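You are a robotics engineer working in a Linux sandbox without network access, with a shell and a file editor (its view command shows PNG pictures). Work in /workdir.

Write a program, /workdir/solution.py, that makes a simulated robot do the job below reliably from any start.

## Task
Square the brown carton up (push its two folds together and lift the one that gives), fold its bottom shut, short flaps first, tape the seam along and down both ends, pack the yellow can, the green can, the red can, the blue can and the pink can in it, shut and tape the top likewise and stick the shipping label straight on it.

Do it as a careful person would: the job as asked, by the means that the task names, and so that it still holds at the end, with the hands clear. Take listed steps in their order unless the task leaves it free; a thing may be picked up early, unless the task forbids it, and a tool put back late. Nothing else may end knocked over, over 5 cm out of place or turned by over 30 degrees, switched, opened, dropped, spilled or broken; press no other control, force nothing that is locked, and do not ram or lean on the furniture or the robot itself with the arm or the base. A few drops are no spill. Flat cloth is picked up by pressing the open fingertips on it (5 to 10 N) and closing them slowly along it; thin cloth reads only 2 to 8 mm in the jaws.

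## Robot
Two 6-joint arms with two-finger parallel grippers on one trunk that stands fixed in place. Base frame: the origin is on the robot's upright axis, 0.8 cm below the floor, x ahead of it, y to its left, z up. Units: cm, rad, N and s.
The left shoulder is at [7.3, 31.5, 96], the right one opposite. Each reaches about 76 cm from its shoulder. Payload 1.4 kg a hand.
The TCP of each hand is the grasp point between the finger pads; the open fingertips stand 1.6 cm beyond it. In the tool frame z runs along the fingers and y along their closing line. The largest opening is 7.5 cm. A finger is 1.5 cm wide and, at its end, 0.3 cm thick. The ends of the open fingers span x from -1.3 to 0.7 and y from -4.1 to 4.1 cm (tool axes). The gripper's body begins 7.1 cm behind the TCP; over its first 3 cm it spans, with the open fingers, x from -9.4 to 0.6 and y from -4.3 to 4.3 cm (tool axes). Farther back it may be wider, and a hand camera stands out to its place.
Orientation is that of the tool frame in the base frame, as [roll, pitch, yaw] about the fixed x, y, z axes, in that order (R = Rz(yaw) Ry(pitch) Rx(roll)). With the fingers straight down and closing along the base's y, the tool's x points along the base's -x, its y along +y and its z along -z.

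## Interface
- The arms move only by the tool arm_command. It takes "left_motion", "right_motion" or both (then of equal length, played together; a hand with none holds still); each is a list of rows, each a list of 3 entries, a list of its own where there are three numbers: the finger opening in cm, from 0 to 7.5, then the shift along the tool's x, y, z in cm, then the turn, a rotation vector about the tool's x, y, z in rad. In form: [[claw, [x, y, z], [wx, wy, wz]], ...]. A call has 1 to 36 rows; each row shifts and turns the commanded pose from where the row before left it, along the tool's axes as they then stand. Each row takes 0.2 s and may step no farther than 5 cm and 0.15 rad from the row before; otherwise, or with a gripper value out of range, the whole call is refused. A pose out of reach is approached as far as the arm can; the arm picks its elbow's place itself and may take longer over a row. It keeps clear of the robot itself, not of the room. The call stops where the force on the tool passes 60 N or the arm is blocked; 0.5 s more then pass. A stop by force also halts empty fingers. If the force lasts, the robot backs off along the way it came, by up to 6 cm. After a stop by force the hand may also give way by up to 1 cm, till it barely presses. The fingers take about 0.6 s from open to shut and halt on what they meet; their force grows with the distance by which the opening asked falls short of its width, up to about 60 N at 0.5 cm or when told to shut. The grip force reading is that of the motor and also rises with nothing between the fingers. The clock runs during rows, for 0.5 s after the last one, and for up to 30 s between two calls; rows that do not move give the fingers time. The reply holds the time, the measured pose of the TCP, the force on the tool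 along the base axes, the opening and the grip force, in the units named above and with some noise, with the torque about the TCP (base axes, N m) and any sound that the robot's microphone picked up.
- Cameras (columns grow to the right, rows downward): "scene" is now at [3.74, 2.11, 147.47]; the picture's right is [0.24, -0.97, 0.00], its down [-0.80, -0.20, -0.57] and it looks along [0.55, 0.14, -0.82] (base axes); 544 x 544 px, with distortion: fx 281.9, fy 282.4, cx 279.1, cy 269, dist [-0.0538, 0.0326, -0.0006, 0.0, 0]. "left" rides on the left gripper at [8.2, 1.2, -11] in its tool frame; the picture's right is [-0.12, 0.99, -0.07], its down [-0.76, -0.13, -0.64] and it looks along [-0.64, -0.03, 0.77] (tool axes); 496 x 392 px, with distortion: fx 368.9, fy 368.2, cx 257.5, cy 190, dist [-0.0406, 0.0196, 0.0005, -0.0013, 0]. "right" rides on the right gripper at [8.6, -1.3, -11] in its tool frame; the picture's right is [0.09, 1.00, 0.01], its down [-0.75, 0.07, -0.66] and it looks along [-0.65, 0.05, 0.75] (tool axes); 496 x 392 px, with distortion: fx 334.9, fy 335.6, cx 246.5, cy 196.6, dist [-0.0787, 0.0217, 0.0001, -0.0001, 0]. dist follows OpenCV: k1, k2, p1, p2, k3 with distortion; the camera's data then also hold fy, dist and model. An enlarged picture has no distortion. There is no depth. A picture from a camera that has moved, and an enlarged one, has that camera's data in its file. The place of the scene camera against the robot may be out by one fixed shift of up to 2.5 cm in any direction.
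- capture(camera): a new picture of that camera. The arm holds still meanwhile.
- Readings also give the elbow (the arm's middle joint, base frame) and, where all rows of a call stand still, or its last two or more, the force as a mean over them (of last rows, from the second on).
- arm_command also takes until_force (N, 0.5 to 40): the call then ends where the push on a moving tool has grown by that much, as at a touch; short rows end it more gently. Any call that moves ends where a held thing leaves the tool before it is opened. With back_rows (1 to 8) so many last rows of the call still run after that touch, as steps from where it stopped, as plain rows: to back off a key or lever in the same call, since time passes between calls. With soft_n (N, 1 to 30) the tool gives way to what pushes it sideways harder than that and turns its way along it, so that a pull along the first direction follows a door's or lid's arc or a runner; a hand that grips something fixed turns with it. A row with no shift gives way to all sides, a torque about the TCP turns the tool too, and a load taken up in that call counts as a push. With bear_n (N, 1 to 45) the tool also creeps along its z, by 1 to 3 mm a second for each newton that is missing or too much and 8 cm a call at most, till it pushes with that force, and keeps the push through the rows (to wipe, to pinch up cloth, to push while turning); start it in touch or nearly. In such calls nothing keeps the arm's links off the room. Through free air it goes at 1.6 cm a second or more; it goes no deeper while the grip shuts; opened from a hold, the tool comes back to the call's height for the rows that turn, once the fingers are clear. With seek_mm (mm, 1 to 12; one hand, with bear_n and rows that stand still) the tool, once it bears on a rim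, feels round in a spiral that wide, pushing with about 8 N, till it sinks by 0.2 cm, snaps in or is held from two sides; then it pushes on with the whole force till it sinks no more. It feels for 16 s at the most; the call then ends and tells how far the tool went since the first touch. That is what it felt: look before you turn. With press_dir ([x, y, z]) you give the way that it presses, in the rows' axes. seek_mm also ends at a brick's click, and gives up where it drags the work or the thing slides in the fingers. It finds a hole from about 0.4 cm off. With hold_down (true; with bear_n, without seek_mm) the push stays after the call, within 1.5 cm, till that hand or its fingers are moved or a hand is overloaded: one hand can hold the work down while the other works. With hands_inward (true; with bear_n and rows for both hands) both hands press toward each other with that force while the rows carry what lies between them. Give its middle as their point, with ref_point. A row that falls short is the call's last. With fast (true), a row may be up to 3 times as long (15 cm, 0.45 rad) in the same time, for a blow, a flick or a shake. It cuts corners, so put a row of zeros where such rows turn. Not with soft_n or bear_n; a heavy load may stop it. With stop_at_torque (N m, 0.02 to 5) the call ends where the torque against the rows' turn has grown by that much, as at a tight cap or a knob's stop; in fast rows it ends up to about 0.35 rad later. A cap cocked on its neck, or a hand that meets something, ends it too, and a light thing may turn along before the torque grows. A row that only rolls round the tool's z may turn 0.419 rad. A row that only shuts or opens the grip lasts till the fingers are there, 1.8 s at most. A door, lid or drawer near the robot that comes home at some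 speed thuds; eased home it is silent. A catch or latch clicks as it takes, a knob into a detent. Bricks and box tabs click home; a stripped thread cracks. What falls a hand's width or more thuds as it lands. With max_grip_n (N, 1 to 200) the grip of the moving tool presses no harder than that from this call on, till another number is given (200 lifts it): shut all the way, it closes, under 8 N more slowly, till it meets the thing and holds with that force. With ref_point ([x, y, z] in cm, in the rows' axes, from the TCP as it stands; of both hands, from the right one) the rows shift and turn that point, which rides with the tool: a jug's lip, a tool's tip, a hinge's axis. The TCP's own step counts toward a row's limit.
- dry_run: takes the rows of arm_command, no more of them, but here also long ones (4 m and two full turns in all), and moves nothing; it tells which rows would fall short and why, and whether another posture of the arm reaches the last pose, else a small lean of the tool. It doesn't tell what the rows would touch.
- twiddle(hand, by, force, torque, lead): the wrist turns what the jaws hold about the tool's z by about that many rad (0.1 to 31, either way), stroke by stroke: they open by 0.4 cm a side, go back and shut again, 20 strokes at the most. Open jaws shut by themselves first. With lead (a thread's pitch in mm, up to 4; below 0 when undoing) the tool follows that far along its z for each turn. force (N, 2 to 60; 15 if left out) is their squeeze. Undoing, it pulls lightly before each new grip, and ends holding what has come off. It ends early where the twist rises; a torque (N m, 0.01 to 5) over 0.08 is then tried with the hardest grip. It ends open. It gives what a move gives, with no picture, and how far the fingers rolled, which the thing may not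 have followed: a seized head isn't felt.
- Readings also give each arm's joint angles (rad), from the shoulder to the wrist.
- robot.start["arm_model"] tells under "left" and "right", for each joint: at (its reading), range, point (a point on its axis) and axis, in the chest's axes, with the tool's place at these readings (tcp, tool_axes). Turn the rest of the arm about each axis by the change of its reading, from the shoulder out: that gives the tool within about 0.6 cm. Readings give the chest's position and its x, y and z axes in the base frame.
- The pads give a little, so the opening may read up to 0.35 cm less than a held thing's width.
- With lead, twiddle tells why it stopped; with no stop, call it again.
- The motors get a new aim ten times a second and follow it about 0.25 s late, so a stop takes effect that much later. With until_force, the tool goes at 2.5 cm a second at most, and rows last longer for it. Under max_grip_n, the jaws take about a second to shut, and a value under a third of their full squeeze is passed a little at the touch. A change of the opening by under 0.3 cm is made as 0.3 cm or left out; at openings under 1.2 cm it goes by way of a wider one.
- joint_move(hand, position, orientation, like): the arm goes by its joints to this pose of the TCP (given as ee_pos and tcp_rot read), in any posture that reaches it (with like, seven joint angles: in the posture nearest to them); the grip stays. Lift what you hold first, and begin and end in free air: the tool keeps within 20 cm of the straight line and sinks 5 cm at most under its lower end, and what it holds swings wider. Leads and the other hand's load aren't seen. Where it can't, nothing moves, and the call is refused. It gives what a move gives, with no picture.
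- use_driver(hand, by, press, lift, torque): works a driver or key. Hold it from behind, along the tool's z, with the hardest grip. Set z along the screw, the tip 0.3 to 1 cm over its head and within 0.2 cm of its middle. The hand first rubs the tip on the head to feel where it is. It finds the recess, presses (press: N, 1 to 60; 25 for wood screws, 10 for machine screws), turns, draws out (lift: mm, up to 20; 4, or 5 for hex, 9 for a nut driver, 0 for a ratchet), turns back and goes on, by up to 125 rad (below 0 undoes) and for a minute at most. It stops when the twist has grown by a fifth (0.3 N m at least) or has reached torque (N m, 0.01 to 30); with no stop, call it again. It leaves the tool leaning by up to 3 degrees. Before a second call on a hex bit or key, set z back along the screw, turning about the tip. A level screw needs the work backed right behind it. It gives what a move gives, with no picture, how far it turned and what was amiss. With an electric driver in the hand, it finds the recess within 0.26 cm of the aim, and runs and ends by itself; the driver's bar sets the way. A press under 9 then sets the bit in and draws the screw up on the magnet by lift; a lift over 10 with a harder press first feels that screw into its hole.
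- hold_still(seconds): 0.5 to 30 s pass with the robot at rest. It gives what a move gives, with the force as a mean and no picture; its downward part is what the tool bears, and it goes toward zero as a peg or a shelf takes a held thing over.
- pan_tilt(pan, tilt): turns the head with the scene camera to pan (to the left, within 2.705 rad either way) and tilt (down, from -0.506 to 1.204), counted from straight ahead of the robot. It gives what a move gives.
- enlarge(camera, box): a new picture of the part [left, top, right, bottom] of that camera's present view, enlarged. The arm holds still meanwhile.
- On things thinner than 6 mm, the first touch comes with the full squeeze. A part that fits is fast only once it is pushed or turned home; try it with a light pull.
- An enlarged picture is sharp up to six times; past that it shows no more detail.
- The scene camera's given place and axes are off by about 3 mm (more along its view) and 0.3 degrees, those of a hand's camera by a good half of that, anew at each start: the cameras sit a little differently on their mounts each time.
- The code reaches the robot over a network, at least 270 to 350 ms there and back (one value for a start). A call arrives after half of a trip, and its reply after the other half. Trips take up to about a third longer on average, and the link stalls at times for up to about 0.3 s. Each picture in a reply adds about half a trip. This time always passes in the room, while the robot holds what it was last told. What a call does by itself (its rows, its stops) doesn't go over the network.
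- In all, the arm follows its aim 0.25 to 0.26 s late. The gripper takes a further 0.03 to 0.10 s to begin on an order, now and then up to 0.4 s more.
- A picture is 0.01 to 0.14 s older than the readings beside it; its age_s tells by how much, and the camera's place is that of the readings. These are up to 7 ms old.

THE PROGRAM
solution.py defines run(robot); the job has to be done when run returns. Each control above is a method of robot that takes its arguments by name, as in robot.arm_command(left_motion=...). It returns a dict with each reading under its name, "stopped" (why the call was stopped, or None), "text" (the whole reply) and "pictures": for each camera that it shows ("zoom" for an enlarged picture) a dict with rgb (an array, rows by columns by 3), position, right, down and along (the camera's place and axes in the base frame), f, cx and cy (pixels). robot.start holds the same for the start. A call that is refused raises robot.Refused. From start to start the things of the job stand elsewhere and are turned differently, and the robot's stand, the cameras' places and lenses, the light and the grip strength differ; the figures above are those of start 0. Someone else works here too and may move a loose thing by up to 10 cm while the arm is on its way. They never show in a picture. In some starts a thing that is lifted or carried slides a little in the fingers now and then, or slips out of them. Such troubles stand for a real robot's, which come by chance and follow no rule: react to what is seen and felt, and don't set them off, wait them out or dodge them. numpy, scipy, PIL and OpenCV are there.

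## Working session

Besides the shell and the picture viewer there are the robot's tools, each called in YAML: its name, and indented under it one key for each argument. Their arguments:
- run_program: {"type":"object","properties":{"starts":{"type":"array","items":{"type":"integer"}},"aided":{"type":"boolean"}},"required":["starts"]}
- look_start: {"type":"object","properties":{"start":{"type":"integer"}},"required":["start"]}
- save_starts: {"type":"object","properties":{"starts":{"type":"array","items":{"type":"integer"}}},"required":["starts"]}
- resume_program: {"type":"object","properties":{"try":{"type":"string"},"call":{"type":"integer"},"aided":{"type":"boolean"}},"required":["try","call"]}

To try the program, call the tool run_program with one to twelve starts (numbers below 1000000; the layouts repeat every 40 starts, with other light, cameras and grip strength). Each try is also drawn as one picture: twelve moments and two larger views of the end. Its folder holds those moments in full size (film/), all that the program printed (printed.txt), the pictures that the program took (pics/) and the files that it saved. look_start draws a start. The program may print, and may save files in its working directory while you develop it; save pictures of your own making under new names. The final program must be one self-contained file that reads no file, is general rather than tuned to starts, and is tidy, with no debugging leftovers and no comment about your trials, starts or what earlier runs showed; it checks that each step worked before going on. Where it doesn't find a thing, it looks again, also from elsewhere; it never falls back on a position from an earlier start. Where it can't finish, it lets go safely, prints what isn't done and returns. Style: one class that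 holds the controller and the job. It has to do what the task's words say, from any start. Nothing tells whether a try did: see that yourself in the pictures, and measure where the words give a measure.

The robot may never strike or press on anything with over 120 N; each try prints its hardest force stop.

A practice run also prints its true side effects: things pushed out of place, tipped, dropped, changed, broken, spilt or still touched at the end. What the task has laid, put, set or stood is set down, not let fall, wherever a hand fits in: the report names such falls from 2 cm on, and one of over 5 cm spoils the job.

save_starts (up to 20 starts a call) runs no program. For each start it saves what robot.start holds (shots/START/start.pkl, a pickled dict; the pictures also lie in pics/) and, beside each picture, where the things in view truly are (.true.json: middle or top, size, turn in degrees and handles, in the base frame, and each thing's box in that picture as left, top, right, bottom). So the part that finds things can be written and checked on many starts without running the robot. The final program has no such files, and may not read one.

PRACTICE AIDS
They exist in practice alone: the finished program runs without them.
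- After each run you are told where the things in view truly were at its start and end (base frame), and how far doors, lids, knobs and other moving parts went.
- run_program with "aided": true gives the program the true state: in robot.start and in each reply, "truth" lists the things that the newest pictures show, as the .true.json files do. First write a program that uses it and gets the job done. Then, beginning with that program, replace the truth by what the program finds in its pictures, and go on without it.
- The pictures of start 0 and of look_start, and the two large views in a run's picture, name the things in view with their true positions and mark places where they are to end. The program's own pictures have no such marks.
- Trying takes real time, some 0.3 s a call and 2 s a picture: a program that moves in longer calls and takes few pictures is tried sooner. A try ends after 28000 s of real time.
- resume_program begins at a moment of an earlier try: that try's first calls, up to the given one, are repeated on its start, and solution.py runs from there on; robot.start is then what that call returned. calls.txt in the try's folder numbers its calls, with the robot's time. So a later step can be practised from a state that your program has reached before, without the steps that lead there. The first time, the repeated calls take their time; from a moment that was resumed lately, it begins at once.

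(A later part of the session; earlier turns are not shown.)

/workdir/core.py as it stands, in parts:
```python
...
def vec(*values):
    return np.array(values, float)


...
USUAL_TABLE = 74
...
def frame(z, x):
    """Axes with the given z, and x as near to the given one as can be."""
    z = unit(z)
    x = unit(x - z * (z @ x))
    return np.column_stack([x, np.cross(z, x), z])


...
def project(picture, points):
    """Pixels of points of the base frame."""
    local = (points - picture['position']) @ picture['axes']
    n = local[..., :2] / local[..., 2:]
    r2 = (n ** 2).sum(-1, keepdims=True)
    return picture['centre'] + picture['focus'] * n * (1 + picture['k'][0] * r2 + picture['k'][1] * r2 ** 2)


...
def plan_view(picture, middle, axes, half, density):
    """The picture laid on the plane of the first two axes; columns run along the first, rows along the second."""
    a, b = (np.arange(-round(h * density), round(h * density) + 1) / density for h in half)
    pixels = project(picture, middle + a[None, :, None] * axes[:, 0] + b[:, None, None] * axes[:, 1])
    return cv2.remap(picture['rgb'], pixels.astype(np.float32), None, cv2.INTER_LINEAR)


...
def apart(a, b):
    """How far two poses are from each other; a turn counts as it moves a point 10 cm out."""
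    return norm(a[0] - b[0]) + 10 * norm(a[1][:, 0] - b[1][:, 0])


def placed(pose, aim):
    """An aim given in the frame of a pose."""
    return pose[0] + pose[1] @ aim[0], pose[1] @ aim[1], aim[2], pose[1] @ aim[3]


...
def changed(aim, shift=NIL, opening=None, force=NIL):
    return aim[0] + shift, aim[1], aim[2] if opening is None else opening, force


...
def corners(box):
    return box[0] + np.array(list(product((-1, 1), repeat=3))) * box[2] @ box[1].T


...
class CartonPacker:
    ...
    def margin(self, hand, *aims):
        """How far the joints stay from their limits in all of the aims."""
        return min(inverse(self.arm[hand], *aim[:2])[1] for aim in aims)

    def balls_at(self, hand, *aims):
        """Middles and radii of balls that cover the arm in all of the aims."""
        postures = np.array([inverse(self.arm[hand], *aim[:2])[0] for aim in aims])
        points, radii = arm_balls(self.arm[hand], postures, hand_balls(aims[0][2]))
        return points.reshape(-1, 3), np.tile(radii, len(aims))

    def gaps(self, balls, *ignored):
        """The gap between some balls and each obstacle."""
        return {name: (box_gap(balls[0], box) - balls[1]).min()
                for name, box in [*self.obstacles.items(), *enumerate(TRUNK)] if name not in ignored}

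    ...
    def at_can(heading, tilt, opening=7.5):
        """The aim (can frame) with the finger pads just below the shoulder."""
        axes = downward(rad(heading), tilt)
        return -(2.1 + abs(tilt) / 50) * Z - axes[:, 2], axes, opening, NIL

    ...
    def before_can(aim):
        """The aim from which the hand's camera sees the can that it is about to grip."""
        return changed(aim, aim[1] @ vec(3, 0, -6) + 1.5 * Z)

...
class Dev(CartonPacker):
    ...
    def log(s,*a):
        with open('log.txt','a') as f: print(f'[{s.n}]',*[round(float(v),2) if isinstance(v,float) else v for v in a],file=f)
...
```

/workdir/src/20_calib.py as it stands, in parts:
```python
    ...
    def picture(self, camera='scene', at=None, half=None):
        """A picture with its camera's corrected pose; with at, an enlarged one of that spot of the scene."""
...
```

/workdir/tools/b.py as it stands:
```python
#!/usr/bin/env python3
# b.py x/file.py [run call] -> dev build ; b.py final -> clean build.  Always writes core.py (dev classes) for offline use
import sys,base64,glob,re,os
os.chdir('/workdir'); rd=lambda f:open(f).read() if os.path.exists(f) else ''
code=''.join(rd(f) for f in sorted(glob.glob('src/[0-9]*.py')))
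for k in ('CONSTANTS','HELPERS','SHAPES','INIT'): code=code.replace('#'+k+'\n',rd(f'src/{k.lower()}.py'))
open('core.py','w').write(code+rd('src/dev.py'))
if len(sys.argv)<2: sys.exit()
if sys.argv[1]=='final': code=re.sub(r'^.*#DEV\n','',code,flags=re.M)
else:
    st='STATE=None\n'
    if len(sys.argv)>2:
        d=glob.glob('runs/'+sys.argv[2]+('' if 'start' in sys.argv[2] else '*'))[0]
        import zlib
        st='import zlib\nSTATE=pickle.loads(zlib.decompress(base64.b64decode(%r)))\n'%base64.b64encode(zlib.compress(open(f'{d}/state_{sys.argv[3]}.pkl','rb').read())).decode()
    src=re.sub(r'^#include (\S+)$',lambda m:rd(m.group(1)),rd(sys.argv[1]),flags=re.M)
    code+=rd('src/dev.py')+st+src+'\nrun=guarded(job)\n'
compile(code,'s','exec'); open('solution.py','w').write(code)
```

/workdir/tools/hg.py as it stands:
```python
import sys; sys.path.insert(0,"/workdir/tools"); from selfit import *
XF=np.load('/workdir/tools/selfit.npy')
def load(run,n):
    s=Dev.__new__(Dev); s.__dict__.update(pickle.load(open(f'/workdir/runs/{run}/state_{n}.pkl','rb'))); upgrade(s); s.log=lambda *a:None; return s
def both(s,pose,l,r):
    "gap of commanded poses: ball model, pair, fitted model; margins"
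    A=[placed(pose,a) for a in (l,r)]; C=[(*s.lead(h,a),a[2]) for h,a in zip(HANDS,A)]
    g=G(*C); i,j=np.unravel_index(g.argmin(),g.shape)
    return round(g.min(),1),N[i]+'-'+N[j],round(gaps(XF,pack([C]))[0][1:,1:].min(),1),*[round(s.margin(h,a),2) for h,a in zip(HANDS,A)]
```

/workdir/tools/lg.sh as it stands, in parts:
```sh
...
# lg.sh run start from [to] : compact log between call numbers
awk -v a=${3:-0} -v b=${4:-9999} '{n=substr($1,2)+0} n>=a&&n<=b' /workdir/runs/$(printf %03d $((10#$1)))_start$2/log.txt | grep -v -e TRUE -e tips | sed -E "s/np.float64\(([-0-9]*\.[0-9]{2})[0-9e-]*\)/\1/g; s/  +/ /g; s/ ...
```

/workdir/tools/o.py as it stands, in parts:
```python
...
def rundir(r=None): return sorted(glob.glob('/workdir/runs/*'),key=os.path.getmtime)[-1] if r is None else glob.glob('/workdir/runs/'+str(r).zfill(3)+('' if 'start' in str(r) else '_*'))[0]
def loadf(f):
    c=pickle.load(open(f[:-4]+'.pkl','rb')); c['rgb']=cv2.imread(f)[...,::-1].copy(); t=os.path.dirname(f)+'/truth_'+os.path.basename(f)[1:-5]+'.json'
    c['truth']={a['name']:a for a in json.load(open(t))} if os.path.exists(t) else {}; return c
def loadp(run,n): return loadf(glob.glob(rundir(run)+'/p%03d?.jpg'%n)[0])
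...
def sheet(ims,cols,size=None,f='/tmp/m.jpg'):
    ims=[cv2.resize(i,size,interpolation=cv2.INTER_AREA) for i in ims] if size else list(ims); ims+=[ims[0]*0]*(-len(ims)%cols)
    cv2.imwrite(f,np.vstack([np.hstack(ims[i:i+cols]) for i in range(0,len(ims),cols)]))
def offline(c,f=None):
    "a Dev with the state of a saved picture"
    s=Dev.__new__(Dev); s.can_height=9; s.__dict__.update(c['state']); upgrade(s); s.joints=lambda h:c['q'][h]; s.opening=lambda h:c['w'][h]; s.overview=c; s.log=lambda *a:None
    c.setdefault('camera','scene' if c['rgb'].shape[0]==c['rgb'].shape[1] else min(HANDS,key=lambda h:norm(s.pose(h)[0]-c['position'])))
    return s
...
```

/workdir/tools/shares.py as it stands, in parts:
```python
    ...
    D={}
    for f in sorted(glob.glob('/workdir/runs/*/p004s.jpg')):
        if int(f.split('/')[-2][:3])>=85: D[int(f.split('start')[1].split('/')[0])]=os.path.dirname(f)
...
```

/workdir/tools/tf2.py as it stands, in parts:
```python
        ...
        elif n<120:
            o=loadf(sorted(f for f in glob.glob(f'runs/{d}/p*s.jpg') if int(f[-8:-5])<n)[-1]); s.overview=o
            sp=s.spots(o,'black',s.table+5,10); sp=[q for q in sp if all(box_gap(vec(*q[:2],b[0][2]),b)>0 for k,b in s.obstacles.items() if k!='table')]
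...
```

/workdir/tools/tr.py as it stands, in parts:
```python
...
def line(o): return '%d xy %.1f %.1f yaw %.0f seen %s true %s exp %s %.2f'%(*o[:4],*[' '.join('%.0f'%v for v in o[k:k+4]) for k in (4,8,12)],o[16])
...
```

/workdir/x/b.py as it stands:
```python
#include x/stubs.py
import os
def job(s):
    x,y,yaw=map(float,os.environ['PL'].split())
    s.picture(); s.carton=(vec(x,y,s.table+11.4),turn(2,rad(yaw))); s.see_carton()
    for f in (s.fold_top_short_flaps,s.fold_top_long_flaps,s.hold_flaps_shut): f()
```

```bash
cd /workdir; sed -n '41,66p;150,178p' runs/127_start372/log.txt | cut -c1-130; cat src/90_run.py; rm -f /tmp/m.jpg; cat > /tmp/a.py <<'E'
import sys; sys.path.insert(0,"/workdir/tools")
from hg import *; from o import *
d=rundir('127_start372')
ns=[int(os.path.basename(f)[1:4]) for f in sorted(glob.glob(d+'/p*.jpg'))]
print([n for n in ns if 105<n<126 or n>336])
ims=[loadp('127_start372',n)['rgb'][...,::-1].copy() for n in (107,124,340,[n for n in ns if n>347][0])]
sheet(ims,2,(500,420))
E
python3 /tmp/a.py
```

```text
[105] CHECKPOINT lay_carton_open  t 143.5
[105] place [40.    8.   73.89] -97.0 {'leaflet': 1.8, 'yellow': -0.4, 'blue': -1.9, 'pink': -1.6}
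[107] see yellow can [54.9  36.1  78.    0.    0.    2.71  8.26] 0.88 off [0.4 0.4 0.1 0. ]
[110] gripped | l [54.6 36.2 78.6] lag [-0.4 -0.  -0.5] F [-0. -0.  3.] w 0.0
[110] TROUBLE the fingers missed the yellow can
[118] SEARCH carton
[120] see carton [ 36.5   8.9  73.9 -97.    2.    0.    0.    0.    0. ] 0.97 T 
[120] spill 0.0
[121] see carton [ 76.3  26.6  73.9 -22.    2.    0.    0.    0.    0. ] 0.0 
[121] spill 0.09
[122] see carton [ 36.5   8.8  73.9 -97.    2.    0.    0.    0.    0. ] 0.97 T 
[122] SEARCH yellow can
[124] see yellow can [60.9  36.5  78.    0.    0.    2.71  8.26] 0.56 off [ 0.1 -0.2  0.1  0. ]
[124] spill 0.0
[124] CHECKPOINT lay_carton_open  t 185.7
[124] place [40.    8.   73.89] -97.0 {'leaflet': 1.8, 'blue': -1.9, 'pink': -1.6, 'yellow': 1.4}
[126] see pink can [30.9  30.5  78.    0.    0.    2.71  8.26] 0.8 off [0.6 0.2 0.1 0. ]
[129] gripped | l [30.8 30.3 79. ] lag [-0.1 -0.1 -0.1] F [-0.  0.  2.] w 5.38
[135] see blue can [41.   30.2  78.    0.    0.    2.71  8.26] 0.72 off [0.6 0.1 0.1 0. ]
[138] gripped | l [40.9 30.2 78.8] lag [-0.2  0.1 -0.4] F [-0. -0.  2.] w 5.35
[146] see carton [ 36.5   8.8  73.9 -97.    2.    0.    0.    0.    0. ] 0.94 T lw2
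[148] short [ 3.5 -0.7  0. ] [ 3.5 -0.6 -0. ]
[149] short [ 1.2 -0.2  0. ] [ 1.1  0.1 -0. ]
[150] short [0.1 0.  0. ] [ 0.   0.3 -0. ]
[152] see carton [ 39.8   8.   73.9 -97.    2.    0.    0.    0.    0. ] 0.95 T lw2
[152] room 1.49 0.28
[318] CHECKPOINT turn_carton_over  t 622.0
[321] see carton [ 41.   -0.5  92.3 -17.   87.   90.   90.   90.   90. ] 0.99 T bb90 bt8 fb90 ft-1 lb92 lw87 rb93
[322] squeezed | l [43.   6.9 85. ] lag [-0.3 -0.  -0.2] F [ -4. -10.   0.] w 0.0 | r [38.6 -8.2 85.7] lag [0.1 0.2 0.5] F [ 3. 10
[325] rolled | l [ 42.7   7.4 102.3] lag [-0.4 -0.1 -0.4] F [ -1. -11.   1.] w 0.0 | r [ 38.7  -7.3 102.1] lag [-0.2  0.2 -0.6] F 
[326] rolled TRUE babo=90 bato=6 frbo=90 lebo=92 lewa=87 ribo=93 ([38.9, -7.4, 100.4], 169.0, 92) [40.2, -0.1, 95.2]
[327] expect the carton has slid in the hands [-0.2 -0.2 -0.5] [-0.6  0.5  0.4]
[329] see carton [ 40.5  -0.1  85.2 -14.   92.    0.    0.    0.    0. ] 0.92 T bt6 lw87
[329] CHECKPOINT turn_carton  t 655.0
[332] see carton [ 40.6  -0.1  85.2 -14.   92.    0.    0.    0.    0. ] 0.91 T bt6
[338] see carton [ 37.8   7.4  85.2 -16.   92.    0.    0.    0.    0. ] 0.96 T bt4
[338] CHECKPOINT pack_can yellow t 674.7
[340] see blue can [48.   42.2  77.9   0.    0.    2.71  8.26] 0.8 off [0.7 0.3 0.1 0. ]
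[343] gripped | l [48.  42.2 78.6] lag [-0.2  0.  -0.4] F [-0. -0.  2.] w 5.35
[347] TROUBLE no hand gets at the yellow can
[355] SEARCH carton
[357] see carton [ 38.1   7.6  85.2 -17.   91.   -3.    2.   -3.    4. ] 0.98 T bt4
[357] spill 0.07
[358] see carton [  71.5   21.8   85.2    0.    92.   -90.     0.    -5.  -210. ] 0.0 T bt4
[358] spill 0.09
[359] see carton [ 38.1   7.6  85.2 -18.   92.   -3.    2.   -3.    4. ] 0.98 T bt4
[359] CHECKPOINT pack_can yellow t 707.6
[359] TROUBLE no hand gets at the yellow can
[366] SEARCH carton
[368] see carton [ 38.1   7.7  85.2 -18.   92.   -3.    2.   -4.    5. ] 0.98 T bt4
[368] spill 0.07
[369] see carton [  71.6   22.    85.2   -3.    92.  -213.     2.     7.    14. ] 0.0 T bt4
[369] spill 0.09
[370] see carton [ 38.1   7.7  85.2 -18.   92.   -3.    2.   -4.    5. ] 0.98 T bt4
[370] CHECKPOINT pack_can yellow t 720.1

    # ------------------------------------------------------------------ the job

    def on_bench(self, x, y, yaw):
        """A pose of the standing carton, near the place of work."""
        return vec(self.bench[0] + x, self.bench[1] + y, self.carton[0][2]), turn(2, rad(yaw))

    def let_go(self):
        """Eases off, puts back what the hands carry, and takes them out of the way."""
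        with suppress(RuntimeError):
            self.move(**{hand: (*self.pose(hand), self.aim[hand][2], NIL) for hand in HANDS})
        hands = sorted(HANDS, key=lambda hand: -self.tip(hand)[2])
        for hand in hands:
            with suppress(RuntimeError):
                self.grip(0 if self.held[hand] else np.clip(self.opening(hand) + 1.5, 3, 7.5), hand)
                self.nudge(hand, np.clip(self.table + 29 - self.tip(hand)[2], 0, 12) * Z)
            self.take_over(hand, self.aim[hand][2], True)
        for hand in hands:
            name = self.held[hand]['name'] if self.held[hand] else ''
            if name == 'tape gun':
                self.put_gun_down(self.gun)
            elif name.endswith('can'):
                self.travel(hand, changed(self.held[hand]['from'], 11 * Z, 0))
                self.set_can_down(hand, name.split()[0], self.held[hand]['from'], 7.5)
                self.nudge(hand, 7 * Z)
            self.park(hand)

    def attempt(self, step, *arguments, tries=3):
        """Runs a step; where it fails, lets go, looks at everything again and begins the step anew."""
        for left in range(tries)[::-1]:
            try:
                self.save(step.__name__ + ' ' + ' '.join(a for a in arguments if isinstance(a, str)))  #DEV
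                return step(*arguments)
            except RuntimeError as trouble:
                self.log('TROUBLE', trouble)  #DEV
                if not left:
                    raise
                print(f'Trying again: {trouble}.')
            self.let_go()
            self.see_flaps()
            for colour in SLOTS:
                if colour not in self.packed and colour not in self.obstacles:
                    self.see_can(colour, None, any_lean=True)

    def lay_carton_open(self):
        if self.shear < 5:
            self.make_room()
        self.save('room')  #DEV
        self.open_carton()

    def square_up(self):
        self.attempt(self.lay_carton_open, tries=7)
        self.attempt(self.stand_carton_up)
        self.attempt(self.true_carton_up)

    def fold_bottom_long_flaps(self):
        self.turn_carton(self.on_bench(-0.5, -1, -16))
        self.fold_first_bottom_long_flap()
        self.fold_last_long_flap()

    def shut_bottom(self):
        self.attempt(self.fold_bottom_short_flaps)
        self.attempt(self.fold_bottom_long_flaps)

    def tape(self):
        self.take_gun()
        self.see_gun_in_hand()
        self.hold_flaps_shut()
        self.tape_seam()
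        self.put_gun_down(self.gun if self.gun_aside else self.gun_home)

    def pack_cans(self):
        self.attempt(self.turn_carton, self.on_bench(*PACKING_PLACE))
        for colour in SLOTS:
            self.attempt(self.pack_can, colour, tries=4)

    def shut_top(self):
        if self.flaps[2] < CREASED:
            self.slide_carton(self.on_bench(-1.3, 5.5, 7))
            self.splay_long_flaps()
            self.save('splayed')  #DEV
            self.fold_top_short_flaps()
            self.save('shorts')  #DEV
            self.fold_first_top_long_flap()
            self.save('long')  #DEV
        self.slide_carton(self.on_bench(0.5, 0, -16))
        self.fold_last_long_flap()

    def stick_label(self):
        self.attempt(self.lay_label)
        self.attempt(self.press_label, tries=2)

    def steps(self):
        def attempts(step):
            return lambda: self.attempt(step)

        return {'measuring the arms': self.calibrate, 'finding the things': self.survey,
                'squaring the carton up': self.square_up, 'folding its bottom shut': self.shut_bottom,
                'taping the bottom': attempts(self.tape), 'turning the carton over': attempts(self.turn_carton_over),
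                'packing the cans': self.pack_cans, 'folding the top shut': attempts(self.shut_top),
                'taping the top': attempts(self.tape), 'putting the tape gun back': attempts(self.put_gun_back),
                'sticking the label on': self.stick_label}

    def work(self):
        steps = self.steps()
        try:
            for name in list(steps):
                steps[name]()
                del steps[name]
            print('The carton is packed, taped and labelled.')
        except (RuntimeError, self.robot.Refused) as trouble:
            print(f'Stopped: {trouble}. Not done: {", ".join(steps)}.')
            self.log('FAILED |', trouble)  #DEV
            with suppress(RuntimeError, self.robot.Refused):
                self.let_go()


def run(robot):
    CartonPacker(robot).work()
[107, 119, 120, 121, 122, 123, 124, 338, 340, 356, 357, 358, 359, 367, 368, 369, 370, 378, 379, 380, 381]
```

View /tmp/m.jpg

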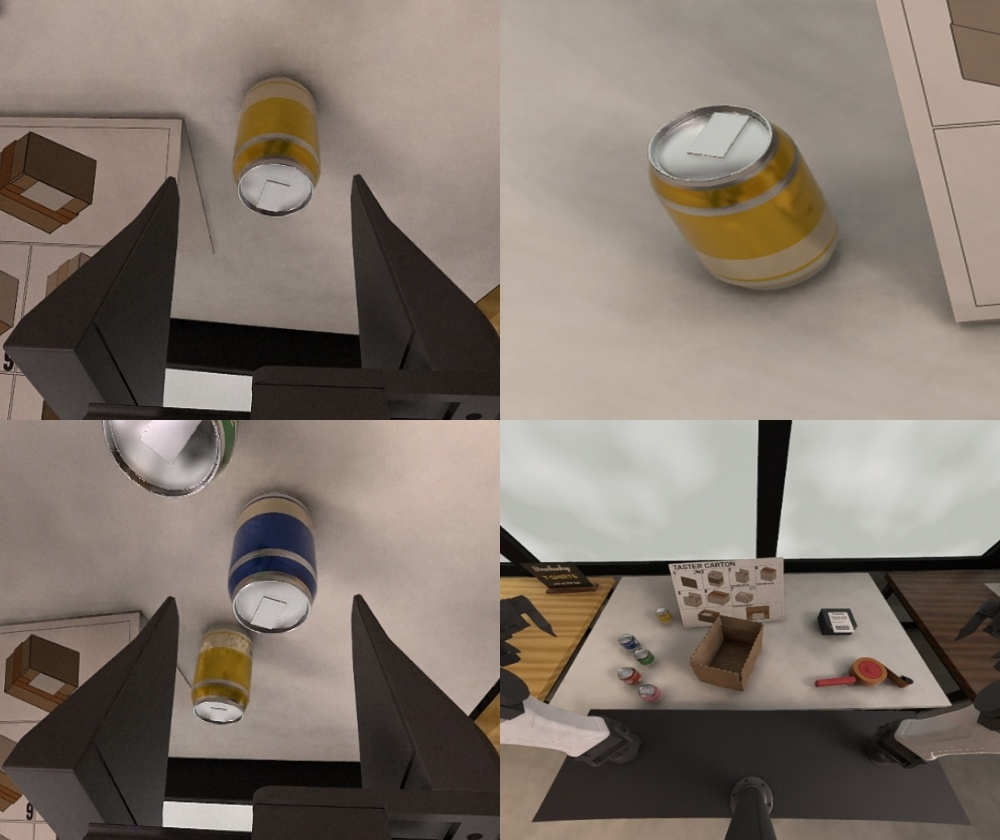

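```bash
cd /workdir; rm -f /tmp/m.jpg; grep -n "leaflet" src/*.py | cut -c1-190; cat > /tmp/a.py <<'E'
import sys; sys.path.insert(0,"/workdir/tools")
from hg import *; from o import *
s=load('127_start372',359)
for k,b in s.obstacles.items(): print(k,b[0],b[2])
print(s.obstacles['leaflet'][1])
pose=s.cans['yellow']
for tilt in (15,30,44,55,63):
  for heading in range(0,360,10):
    aim=placed(pose,s.at_can(heading,tilt)); m=s.margin('left',aim,changed(aim,3*Z))
    if m>0.1: print(tilt,heading,round(m,2),{k:round(v,1) for k,v in s.gaps(s.balls_at('left',aim,s.before_can(aim)),'yellow').items() if v<1})
c=loadp('127_start372',356); im=cv2.resize(c['rgb'][...,::-1].copy(),None,fx=3,fy=3)
P=project(c,corners(s.obstacles['leaflet']))*3
for i in range(8):
  for j in range(i):
    if bin(i^j).count('1')==1: cv2.line(im,np.int32(P[i]),np.int32(P[j]),(0,255,0))
cv2.imwrite('/tmp/m.jpg',im[400:1150,300:1200])
E
python3 /tmp/a.py | sed 's/np.float64//g' | cut -c1-120
```

```text
src/20_calib.py:31:    def find_leaflet(self):
src/20_calib.py:32:        """The rough middle of the leaflet: where the table holds the most print."""
src/20_calib.py:93:    def sight_leaflet(self, hand, sheet, print_on_sheet):
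src/20_calib.py:110:    def adjust(self, sights, leaflet):
src/20_calib.py:111:        """Fits the arms and the cameras so that the rays of all sights meet; the leaflet is a plane."""
src/20_calib.py:118:        to_leaflet = leaflet - self.overview['position']
src/20_calib.py:128:            normal = frame(to_leaflet, Z) @ vec(*v['plane'][1:], 1)
src/20_calib.py:135:                        points = eye + seen * ((norm(to_leaflet) + v['plane'][0]) / (seen @ normal))[:, None]
src/20_calib.py:147:        return eye + to_leaflet + v['plane'][0] * unit(to_leaflet), unit(frame(to_leaflet, Z) @ vec(*v['plane'][1:], 1))
src/20_calib.py:150:        """Finds the errors of the arms and of the scene camera from views of the leaflet and the fingertips."""
src/20_calib.py:156:        middle = self.find_leaflet()
src/20_calib.py:157:        self.obstacles['leaflet'] = (middle, frame(Z, middle), vec(12, 24, 15))
src/20_calib.py:163:                sights += self.sight_leaflet(hand, sheet, print_on_sheet)
src/20_calib.py:171:        self.obstacles['leaflet'] = (middle, frame(normal, Z), vec(18, 25, 1))
table [60.    0.   68.73] [45. 90.  5.]
leaflet [64.72 11.74 83.76] [18. 25.  1.]
carton [37.87  7.43 83.21] [11.21  7.99  9.48]
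feeder [ 56.35 -33.62  77.64] [7.03 5.9  3.75]
green [38.18 37.98 78.02] [2.71 2.71 4.13]
red [30.35 40.63 78.02] [2.71 2.71 4.13]
yellow [60.91 36.46 78.02] [2.71 2.71 4.13]
pink [24.   32.   78.02] [2.71 2.71 4.13]
gun handle [ 28.77 -27.17  76.63] [6.15 1.   1.6 ]
gun roll [ 32.95 -39.18  76.63] [5.1 5.1 2.9]
gun nose [ 29.68 -47.77  76.63] [3.8 2.8 2.9]
blue [46.   46.   77.85] [2.71 2.71 4.13]
[[ 0.5   0.13  0.86]
 [ 0.07 -0.99  0.11]
 [ 0.86  0.   -0.5 ]]
30 130 0.24 {'leaflet': (-1.6)}
30 140 0.37 {'leaflet': (-1.4)}
30 150 0.48 {'leaflet': (-1.6)}
30 160 0.56 {'leaflet': (-1.7)}
30 170 0.62 {'leaflet': (-1.6)}
30 180 0.66 {'leaflet': (-2.2)}
30 190 0.66 {'leaflet': (-2.2)}
30 200 0.64 {'leaflet': (-2.2)}
30 210 0.59 {'leaflet': (-2.9)}
30 220 0.52 {'leaflet': (-3.1)}
30 230 0.42 {'leaflet': (-2.5)}
30 240 0.29 {'leaflet': (-2.1)}
30 250 0.15 {'leaflet': (-1.8)}
44 120 0.28 {'leaflet': (-0.6)}
44 130 0.54 {'leaflet': (-0.9), 'blue': (0.1)}
44 140 0.77 {'leaflet': (-1.3), 'blue': (-1.8)}
44 150 0.96 {'leaflet': (-1.7), 'blue': (-2.3)}
44 160 1.1 {'leaflet': (-1.6), 'blue': (-0.8)}
44 170 1.2 {'leaflet': (-1.3)}
44 180 1.26 {'leaflet': (-1.9)}
44 190 1.27 {'leaflet': (-2.5)}
44 200 1.23 {'leaflet': (-1.9)}
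44 210 1.15 {'leaflet': (-2.2)}
44 220 1.02 {'leaflet': (-2.9)}
44 230 0.85 {'leaflet': (-3.0)}
44 240 0.63 {'leaflet': (-3.0)}
44 250 0.39 {'leaflet': (-2.5)}
44 260 0.11 {'leaflet': (-2.6)}
55 120 0.4 {'leaflet': (-0.7)}
55 130 0.67 {'leaflet': (-1.0), 'blue': (-0.2)}
55 140 0.77 {'leaflet': (-1.3), 'blue': (-2.0)}
55 150 0.9 {'leaflet': (-1.8), 'blue': (-3.3)}
55 160 1.06 {'leaflet': (-1.5), 'green': (0.8), 'blue': (-0.9)}
55 170 1.13 {'leaflet': (-1.2), 'green': (-2.9)}
55 180 1.08 {'leaflet': (-1.7), 'green': (-3.1)}
55 190 1.07 {'leaflet': (-2.3), 'green': (0.1)}
55 200 1.11 {'leaflet': (-2.1)}
55 210 1.13 {'leaflet': (-1.8)}
55 220 0.97 {'leaflet': (-2.6)}
55 230 0.83 {'leaflet': (-3.2)}
55 240 0.71 {'leaflet': (-2.5)}
55 250 0.55 {'leaflet': (-2.8)}
55 260 0.17 {'leaflet': (-3.0)}
63 120 0.46 {'table': (0.5), 'leaflet': (-0.8)}
63 130 0.54 {'table': (0.5), 'leaflet': (-1.0), 'blue': (-0.1)}
63 140 0.66 {'table': (0.5), 'leaflet': (-1.4), 'blue': (-2.0)}
63 150 0.82 {'table': (0.5), 'leaflet': (-1.8), 'blue': (-3.3)}
63 160 0.95 {'table': (0.5), 'leaflet': (-1.5), 'green': (0.8), 'blue': (-0.9)}
63 170 0.85 {'table': (0.5), 'leaflet': (-1.1), 'green': (-2.9)}
63 180 0.79 {'table': (0.5), 'leaflet': (-1.7), 'green': (-3.7)}
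63 190 0.78 {'table': (0.5), 'leaflet': (-2.2), 'green': (0.1)}
63 200 0.82 {'table': (0.5), 'leaflet': (-2.1)}
63 210 0.9 {'table': (0.5), 'leaflet': (-1.7)}
63 220 0.89 {'table': (0.5), 'leaflet': (-2.5)}
63 230 0.72 {'table': (0.5), 'leaflet': (-3.2)}
63 240 0.59 {'table': (0.5), 'leaflet': (-2.4)}
63 250 0.49 {'table': (0.5), 'leaflet': (-2.9)}
63 260 0.18 {'table': (0.5), 'leaflet': (-3.6)}
```

View /tmp/m.jpg

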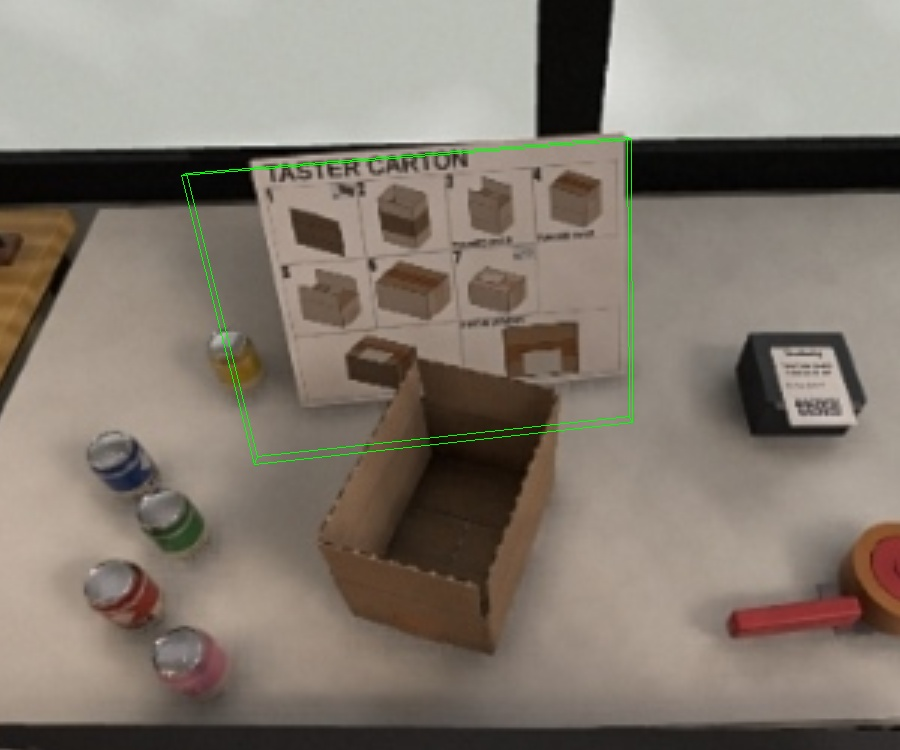

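```bash
cd /workdir; sed -n '28,58p;90,110p;149,175p' src/20_calib.py | grep -v "#DEV"; grep -n "def plan_view" -A9 src/*.py | cut -d- -f3- | cut -c1-150; grep -n "def frame" -A6 src/helpers.py
```

```text
        points, looks = cv2.SIFT_create(1500, contrastThreshold=0.03).detectAndCompute(grey, None)
        return np.array([point.pt for point in points]), looks

    def find_leaflet(self):
        """The rough middle of the leaflet: where the table holds the most print."""
        points = on_level(self.overview, self.features(self.overview)[0], 85)
        points = points[(points[:, 0] > 45) & (norm(points[:, :2], axis=1) < 105)]
        near = norm(points[:, None] - points, axis=-1) < 18
        return points[near[near.sum(1).argmax()]].mean(0)

    def tour(self, hand, poses, opening, stops):
        """Visits some of the poses, as unlike each other as can be, and yields at each."""
        choice = np.array([q for q, margin in (inverse(self.arm[hand], *pose) for pose in poses) if margin > 0.2])
        choice = choice[self.clearance(hand, choice, opening) > 3]
        chosen = [PARKED]
        for _ in range(min(stops, len(choice))):
            distances = norm((choice[:, None] - np.array(chosen)) * vec(3, 2, 2, 1, 1, 0.7), axis=-1)
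            chosen.append(choice[distances.min(1).argmax()])
        del chosen[0]
        while chosen:
            q = chosen.pop(np.abs(chosen - self.posture[hand]).max(1).argmin())
            self.travel(hand, (*forward(self.arm[hand], q), opening, NIL))
            yield

    @staticmethod
    def poses_facing(hand, target):
        """Poses in which the hand's camera sees the target."""
        random = np.random.default_rng(0)
        for _ in range(1500):
            eye = random.uniform((18, -18, 94), (48, 40, 128)) * vec(1, -SIDE[hand], 1)
            axes = frame(target - eye, random.normal(size=3)) @ frame(vec(-0.54, 0, 0.84), X).T
                return [(hand, self.joints(hand), rays(picture, pixels.mean(0)))]
        return []

    def sight_leaflet(self, hand, sheet, print_on_sheet):
        """Rays from the scene camera and from the hand's one (tool frame) to the same bits of print."""
        picture = self.picture(hand)
        points, looks = self.features(picture)
        pairs = cv2.BFMatcher().knnMatch(looks, print_on_sheet[1], k=2) if len(points) else []
        pairs = np.array([(a.queryIdx, a.trainIdx) for a, b in pairs if a.distance < 0.8 * b.distance])
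        if len(pairs) < 15:
            return []
        here, there = points[pairs[:, 0]], print_on_sheet[0][pairs[:, 1]]
        good = np.flatnonzero(cv2.findHomography(there, here, cv2.RANSAC, 3)[1])
        if len(np.unique(there[good], axis=0)) < 12:
            return []
        good = good[np.linspace(0, len(good) - 1, min(len(good), 50)).astype(int)]
        p, axes = self.pose(hand)
        return [(hand, self.joints(hand), rays(sheet, there[good]), (picture['position'] - p) @ axes,
                 rays(picture, here[good]) @ axes)]

    def adjust(self, sights, leaflet):
    def calibrate(self):
        """Finds the errors of the arms and of the scene camera from views of the leaflet and the fingertips."""
        self.park(*HANDS)
        self.call('pan_tilt', pan=0, tilt=0.95)
        self.overview = self.picture()
        top = plan_view(self.overview, vec(50, 0, USUAL_TABLE), EYE, (20, 55), 1).reshape(-1, 3) + 1.0
        self.white = np.median(top / top.mean(1, keepdims=True), axis=0) * np.median(top.mean(1))
        middle = self.find_leaflet()
        self.obstacles['leaflet'] = (middle, frame(Z, middle), vec(12, 24, 15))
        sheet = self.picture(at=middle, half=24)
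        print_on_sheet, sights = self.features(sheet), []
        for hand in HANDS:
            before = len(sights)
            for _ in self.tour(hand, self.poses_facing(hand, middle), 7.5, 7):
                sights += self.sight_leaflet(hand, sheet, print_on_sheet)
            for _ in self.tour(hand, self.poses_showing_tip(hand), 0, 10):
                sights += self.sight_tip(hand)
            self.park(hand)
            if len(sights) - before < 7:
                raise RuntimeError(f'the {hand} hand is not seen well enough')
        middle, normal = self.adjust(sights, middle)
        self.obstacles['leaflet'] = (middle, frame(normal, Z), vec(18, 25, 1))
        self.overview = self.picture()
        for hand in HANDS:
            self.take_over(hand, 7.5, True)
src/helpers.py:3:def plan_view(picture, middle, axes, half, density):
    """The picture laid on the plane of the first two axes; columns run along the first, rows along the second."""
    a, b = (np.arange(-round(h * density), round(h * density) + 1) / density for h in half)
    pixels = project(picture, middle + a[None, :, None] * axes[:, 0] + b[:, None, None] * axes[:, 1])
    return cv2.remap(picture['rgb'], pixels.astype(np.float32), None, cv2.INTER_LINEAR)


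def opened(mask, size):
    """The mask without what is thinner than size."""
    disc = cv2.getStructuringElement(cv2.MORPH_ELLIPSE, (size, size))
```

```bash
cd /workdir; rm -f /tmp/m.jpg; cat > tools/leaf.py <<'E'
import sys; sys.path.insert(0,"/workdir/tools")
from hg import *; from o import *
D={}
for f in sorted(glob.glob('/workdir/runs/*/p004s.jpg')):
    if int(f.split('/')[-2][:3])>=85: D[int(f.split('start')[1].split('/')[0])]=os.path.dirname(f)
rows=[]
for k,d in sorted(D.items(),key=lambda t:(t[0]%40,t[0])):
    fs=sorted(glob.glob(d+'/p*s.jpg'))
    if len(fs)<2: continue
    c=loadf(fs[1]); middle,axes,_=c['state']['obstacles']['leaflet']
    view=plan_view(c,middle,axes,(10,38),4)
    e=abs(np.median(np.diff(np.log(view.mean(2)+10),axis=0),axis=1))
    e=np.minimum(np.convolve(e,[1,1,1],'same'),0.15)
    best=max(((e[:-w]+e[w:]).max(),w) for w in range(150,185))
    W=int(sys.argv[1]) if len(sys.argv)>1 else 168
    sc=e[:-W]+e[W:]; i=sc.argmax(); off=(i+W/2+0.5)/4-38
    second=sc[abs(np.arange(len(sc))-i)>10].max()
    big=plan_view(c,middle,axes,(22,38),4)[...,::-1].copy()
    for y in (i,i+W): big[y:y+2,::4]=(0,255,0)
    big=cv2.rotate(big,cv2.ROTATE_90_COUNTERCLOCKWISE); cv2.putText(big,str(k),(3,14),0,0.5,(0,255,255))
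    rows.append((sc[i]-second,k,off,best[1]/4,big))
print(len(rows),np.percentile([r[2] for r in rows],[0,5,50,95,100]),np.percentile([r[3] for r in rows],[0,5,25,50,75,95,100]))
rows.sort(key=lambda r:r[0]); print([(round(float(r[0]),2),r[1]) for r in rows[:16]])
sheet([r[4] for r in rows[:16]],4)
E
python3 tools/leaf.py
```

```text
106 [-1.88 -0.31  3.12  6.56  7.38] [41.5  42.   42.25 42.5  42.75 43.   43.  ]
[(0.05, 54), (0.06, 182), (0.06, 248), (0.06, 90), (0.07, 253), (0.07, 251), (0.07, 341), (0.07, 321), (0.08, 311), (0.08, 183), (0.08, 185), (0.08, 52), (0.08, 231), (0.09, 184), (0.09, 46), (0.09, 252)]
```

View /tmp/m.jpg

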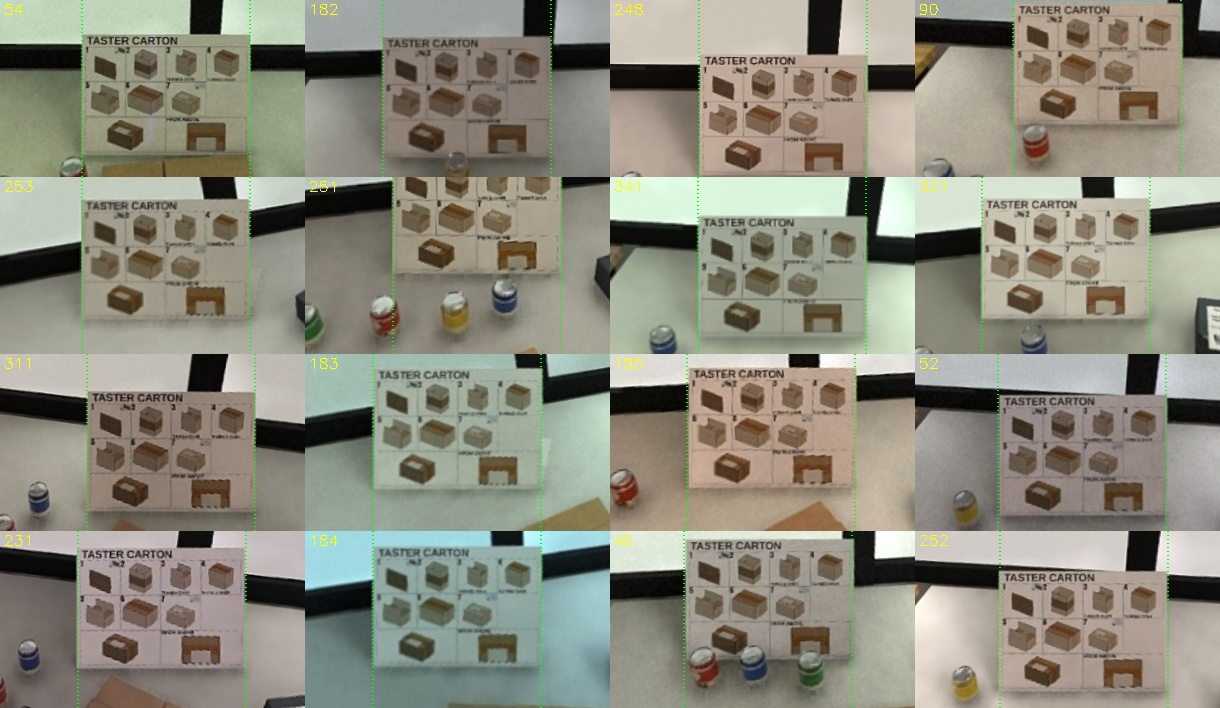

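```bash
cd /workdir; cat > /tmp/e.py <<'E'
import sys; sys.path.insert(0,'tools'); from ed import *
sub('src/20_calib.py',
"""        self.obstacles['leaflet'] = (middle, frame(normal, Z), vec(18, 25, 1))
        self.overview = self.picture()
""",
"""        self.overview = self.picture()
        self.find_leaflet_sides(middle, frame(normal, Z))
""",
"""    def tour(self, hand""",
'''    def find_leaflet_sides(self, point, axes):
        """Boxes it in: in its plane, its sides are two upright edges that lie 42 cm apart."""
        middle = point + axes[:, 0] * (USUAL_TABLE + 13 - point[2]) / axes[2, 0]
        brightness = np.log(plan_view(self.overview, middle, axes, (10, 33), 4).mean(2) + 10)
        edges = np.convolve(abs(np.median(np.diff(brightness, axis=0), axis=1)), np.ones(3)).clip(0, 0.15)
        shift = (edges[:-4 * 42] + edges[4 * 42:]).argmax() / 4 - 12
        self.obstacles['leaflet'] = (middle + shift * axes[:, 1], axes, vec(17, 22, 1))

    def tour(self, hand''')
E
python3 /tmp/e.py; python3 tools/b.py; rm -f /tmp/m.jpg; cat > /tmp/a.py <<'E'
import sys; sys.path.insert(0,"/workdir/tools")
from hg import *; from o import *
D={}
for f in sorted(glob.glob('/workdir/runs/*/p004s.jpg')):
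    if int(f.split('/')[-2][:3])>=85: D[int(f.split('start')[1].split('/')[0])]=os.path.dirname(f)
R={}
for k,d in sorted(D.items()):
    fs=sorted(glob.glob(d+'/p*s.jpg'))
    if len(fs)<2: continue
    c=loadf(fs[1]); s=offline(c); s.find_leaflet_sides(*s.obstacles['leaflet'][:2]); R.setdefault(k%40,[]).append(s.obstacles['leaflet'][0])
print({k:np.ptp(v,axis=0)[:2].round(1).tolist() for k,v in sorted(R.items()) if len(v)>1})
E
python3 /tmp/a.py; n=$(grep -n "pack_can red" runs/127_start368/log.txt | head -1 | cut -d: -f1); sed -n "$n,+52p" runs/127_start368/log.txt | grep -v "spill\|see carton\|SEARCH" | cut -c1-170
```

```text
{0: [0.3, 0.4], 1: [0.3, 0.7], 3: [0.2, 0.3], 4: [0.2, 0.9], 5: [0.6, 0.6], 6: [0.5, 1.0], 7: [0.4, 0.5], 8: [0.1, 0.1], 9: [0.8, 0.5], 10: [0.4, 0.3], 11: [0.5, 0.6], 12: [0.8, 0.1], 13: [0.1, 0.4], 14: [0.2, 0.6], 15: [0.5, 0.8], 16: [0.2, 0.1], 17: [0.2, 0.5], 19: [0.4, 0.2], 20: [0.0, 0.1], 21: [0.2, 0.1], 25: [0.2, 0.0], 27: [0.2, 1.1], 28: [0.1, 0.1], 31: [0.5, 0.6], 32: [0.5, 0.4], 33: [0.1, 0.5], 34: [0.2, 0.7], 36: [0.5, 0.9], 37: [0.1, 0.1], 38: [0.1, 0.2], 39: [0.4, 0.6]}
[338] CHECKPOINT pack_can red t 697.1
[343] gripped | l [25.3 24.8 76.9] lag [-0.2 -0.1 -0.1] F [0. 1. 2.] w 5.46
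[346] STOP stopped in row 15 (left hand): the force on the tool passed its limit at 63 N (the readings are from after the stop); the commanded pose is now the measured on
[347] TROUBLE a move failed: stopped in row 15 (left hand): the force on the tool passed its limit at 63 N (the readings are from after the stop); the commanded pose is n
[363] CHECKPOINT pack_can red t 751.3
[367] gripped | l [25.3 24.9 76.9] lag [-0.2  0.  -0.1] F [0. 0. 2.] w 5.43
[368] STOP stopped in row 5 (left hand): the held thing left the tool; the commanded pose is now the measured one
[368] TROUBLE the red can slipped out of the hand
[382] see red can [  26.7    24.     79.7  -146.      1.      2.75    8.87] 0.72 off [-0.1  0.   0.1 90. ]
[382] CHECKPOINT pack_can red t 781.1
[386] gripped | l [26.1 23.6 77.1] lag [-0.2 -0.1  0.1] F [ 0.  0. -0.] w 5.41
[389] STOP stopped in row 15 (left hand): the force on the tool passed its limit at 60 N (the readings are from after the stop); the commanded pose is now the measured on
[390] TROUBLE a move failed: stopped in row 15 (left hand): the force on the tool passed its limit at 60 N (the readings are from after the stop); the commanded pose is n
[406] CHECKPOINT pack_can red t 832.4
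[410] gripped | l [25.9 23.7 76.9] lag [-0.4  0.1 -0.1] F [0. 0. 1.] w 5.46
[419] gripped | l [29.4 26.7 77.2] lag [-0.1 -0.1  0. ] F [ 1. -0. -1.] w 5.5
[426] see red can [34.5  25.7  79.3   0.    0.    2.75  8.87] 0.59 off [0.2 0.1 0.1 0. ]
[429] gripped | l [34.3 25.7 81. ] lag [-0.2 -0.   0. ] F [0. 0. 1.] w 5.41
[438] in TRUE babo=90 bato=5 frbo=90 frto=1 ribo=90 rito=1 ([36.3, -1.0, 80.5], 172.0, 90) [37.4, 6.6, 75.6]
[438] in | l [29.4  4.5 78.3] lag [-0.3  0.1 -0.2] F [0. 0. 3.] w 5.41
[438] expect the red can does not go into the carton [-0.3  0.1 -0.2]
[440] set | l [29.4  5.7 82.1] lag [-0.4  0.1 -0.4] F [1. 0. 2.] w 6.34
[441] CHECKPOINT pack_can blue t 916.8
[443] see blue can [37.6  49.4  79.3   0.    0.    2.75  8.87] 0.74 off [ 0.1 -0.2  0.1  0. ]
[446] gripped | l [37.5 49.4 80.9] lag [-0.1 -0.1 -0.1] F [-0. -0.  1.] w 5.41
[453] in TRUE babo=90 bato=4 frbo=90 frto=1 lebo=90 lewa=87 ([36.3, -1.0, 80.5], 172.0, 90) [37.4, 6.6, 75.6]
[453] in | l [41.3 10.2 77.7] lag [-0.2  0.1 -0.3] F [0. 0. 1.] w 5.39
[453] expect the blue can does not go into the carton [-0.2  0.1 -0.3]
[455] set | l [41.1 10.2 81.9] lag [-0.4  0.2 -0.2] F [ 0. -0.  1.] w 6.29
[456] CHECKPOINT pack_can pink t 946.1
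[458] see pink can [35.2  39.1  79.3   0.    0.    2.75  8.87] 0.88 off [0.4 0.1 0.1 0. ]
[461] gripped | l [35.1 39.2 81. ] lag [-0.1  0.   0. ] F [ 0. -0. -0.] w 5.41
[468] in TRUE babo=90 bato=4 frbo=90 frto=1 ribo=90 rito=1 ([36.3, -1.0, 80.5], 172.0, 90) [37.4, 6.6, 75.6]
[468] in | l [33.6 11.3 77.8] lag [-0.2  0.  -0.2] F [-0.  0.  2.] w 5.41
[468] expect the pink can does not go into the carton [-0.2  0.  -0.2]
```

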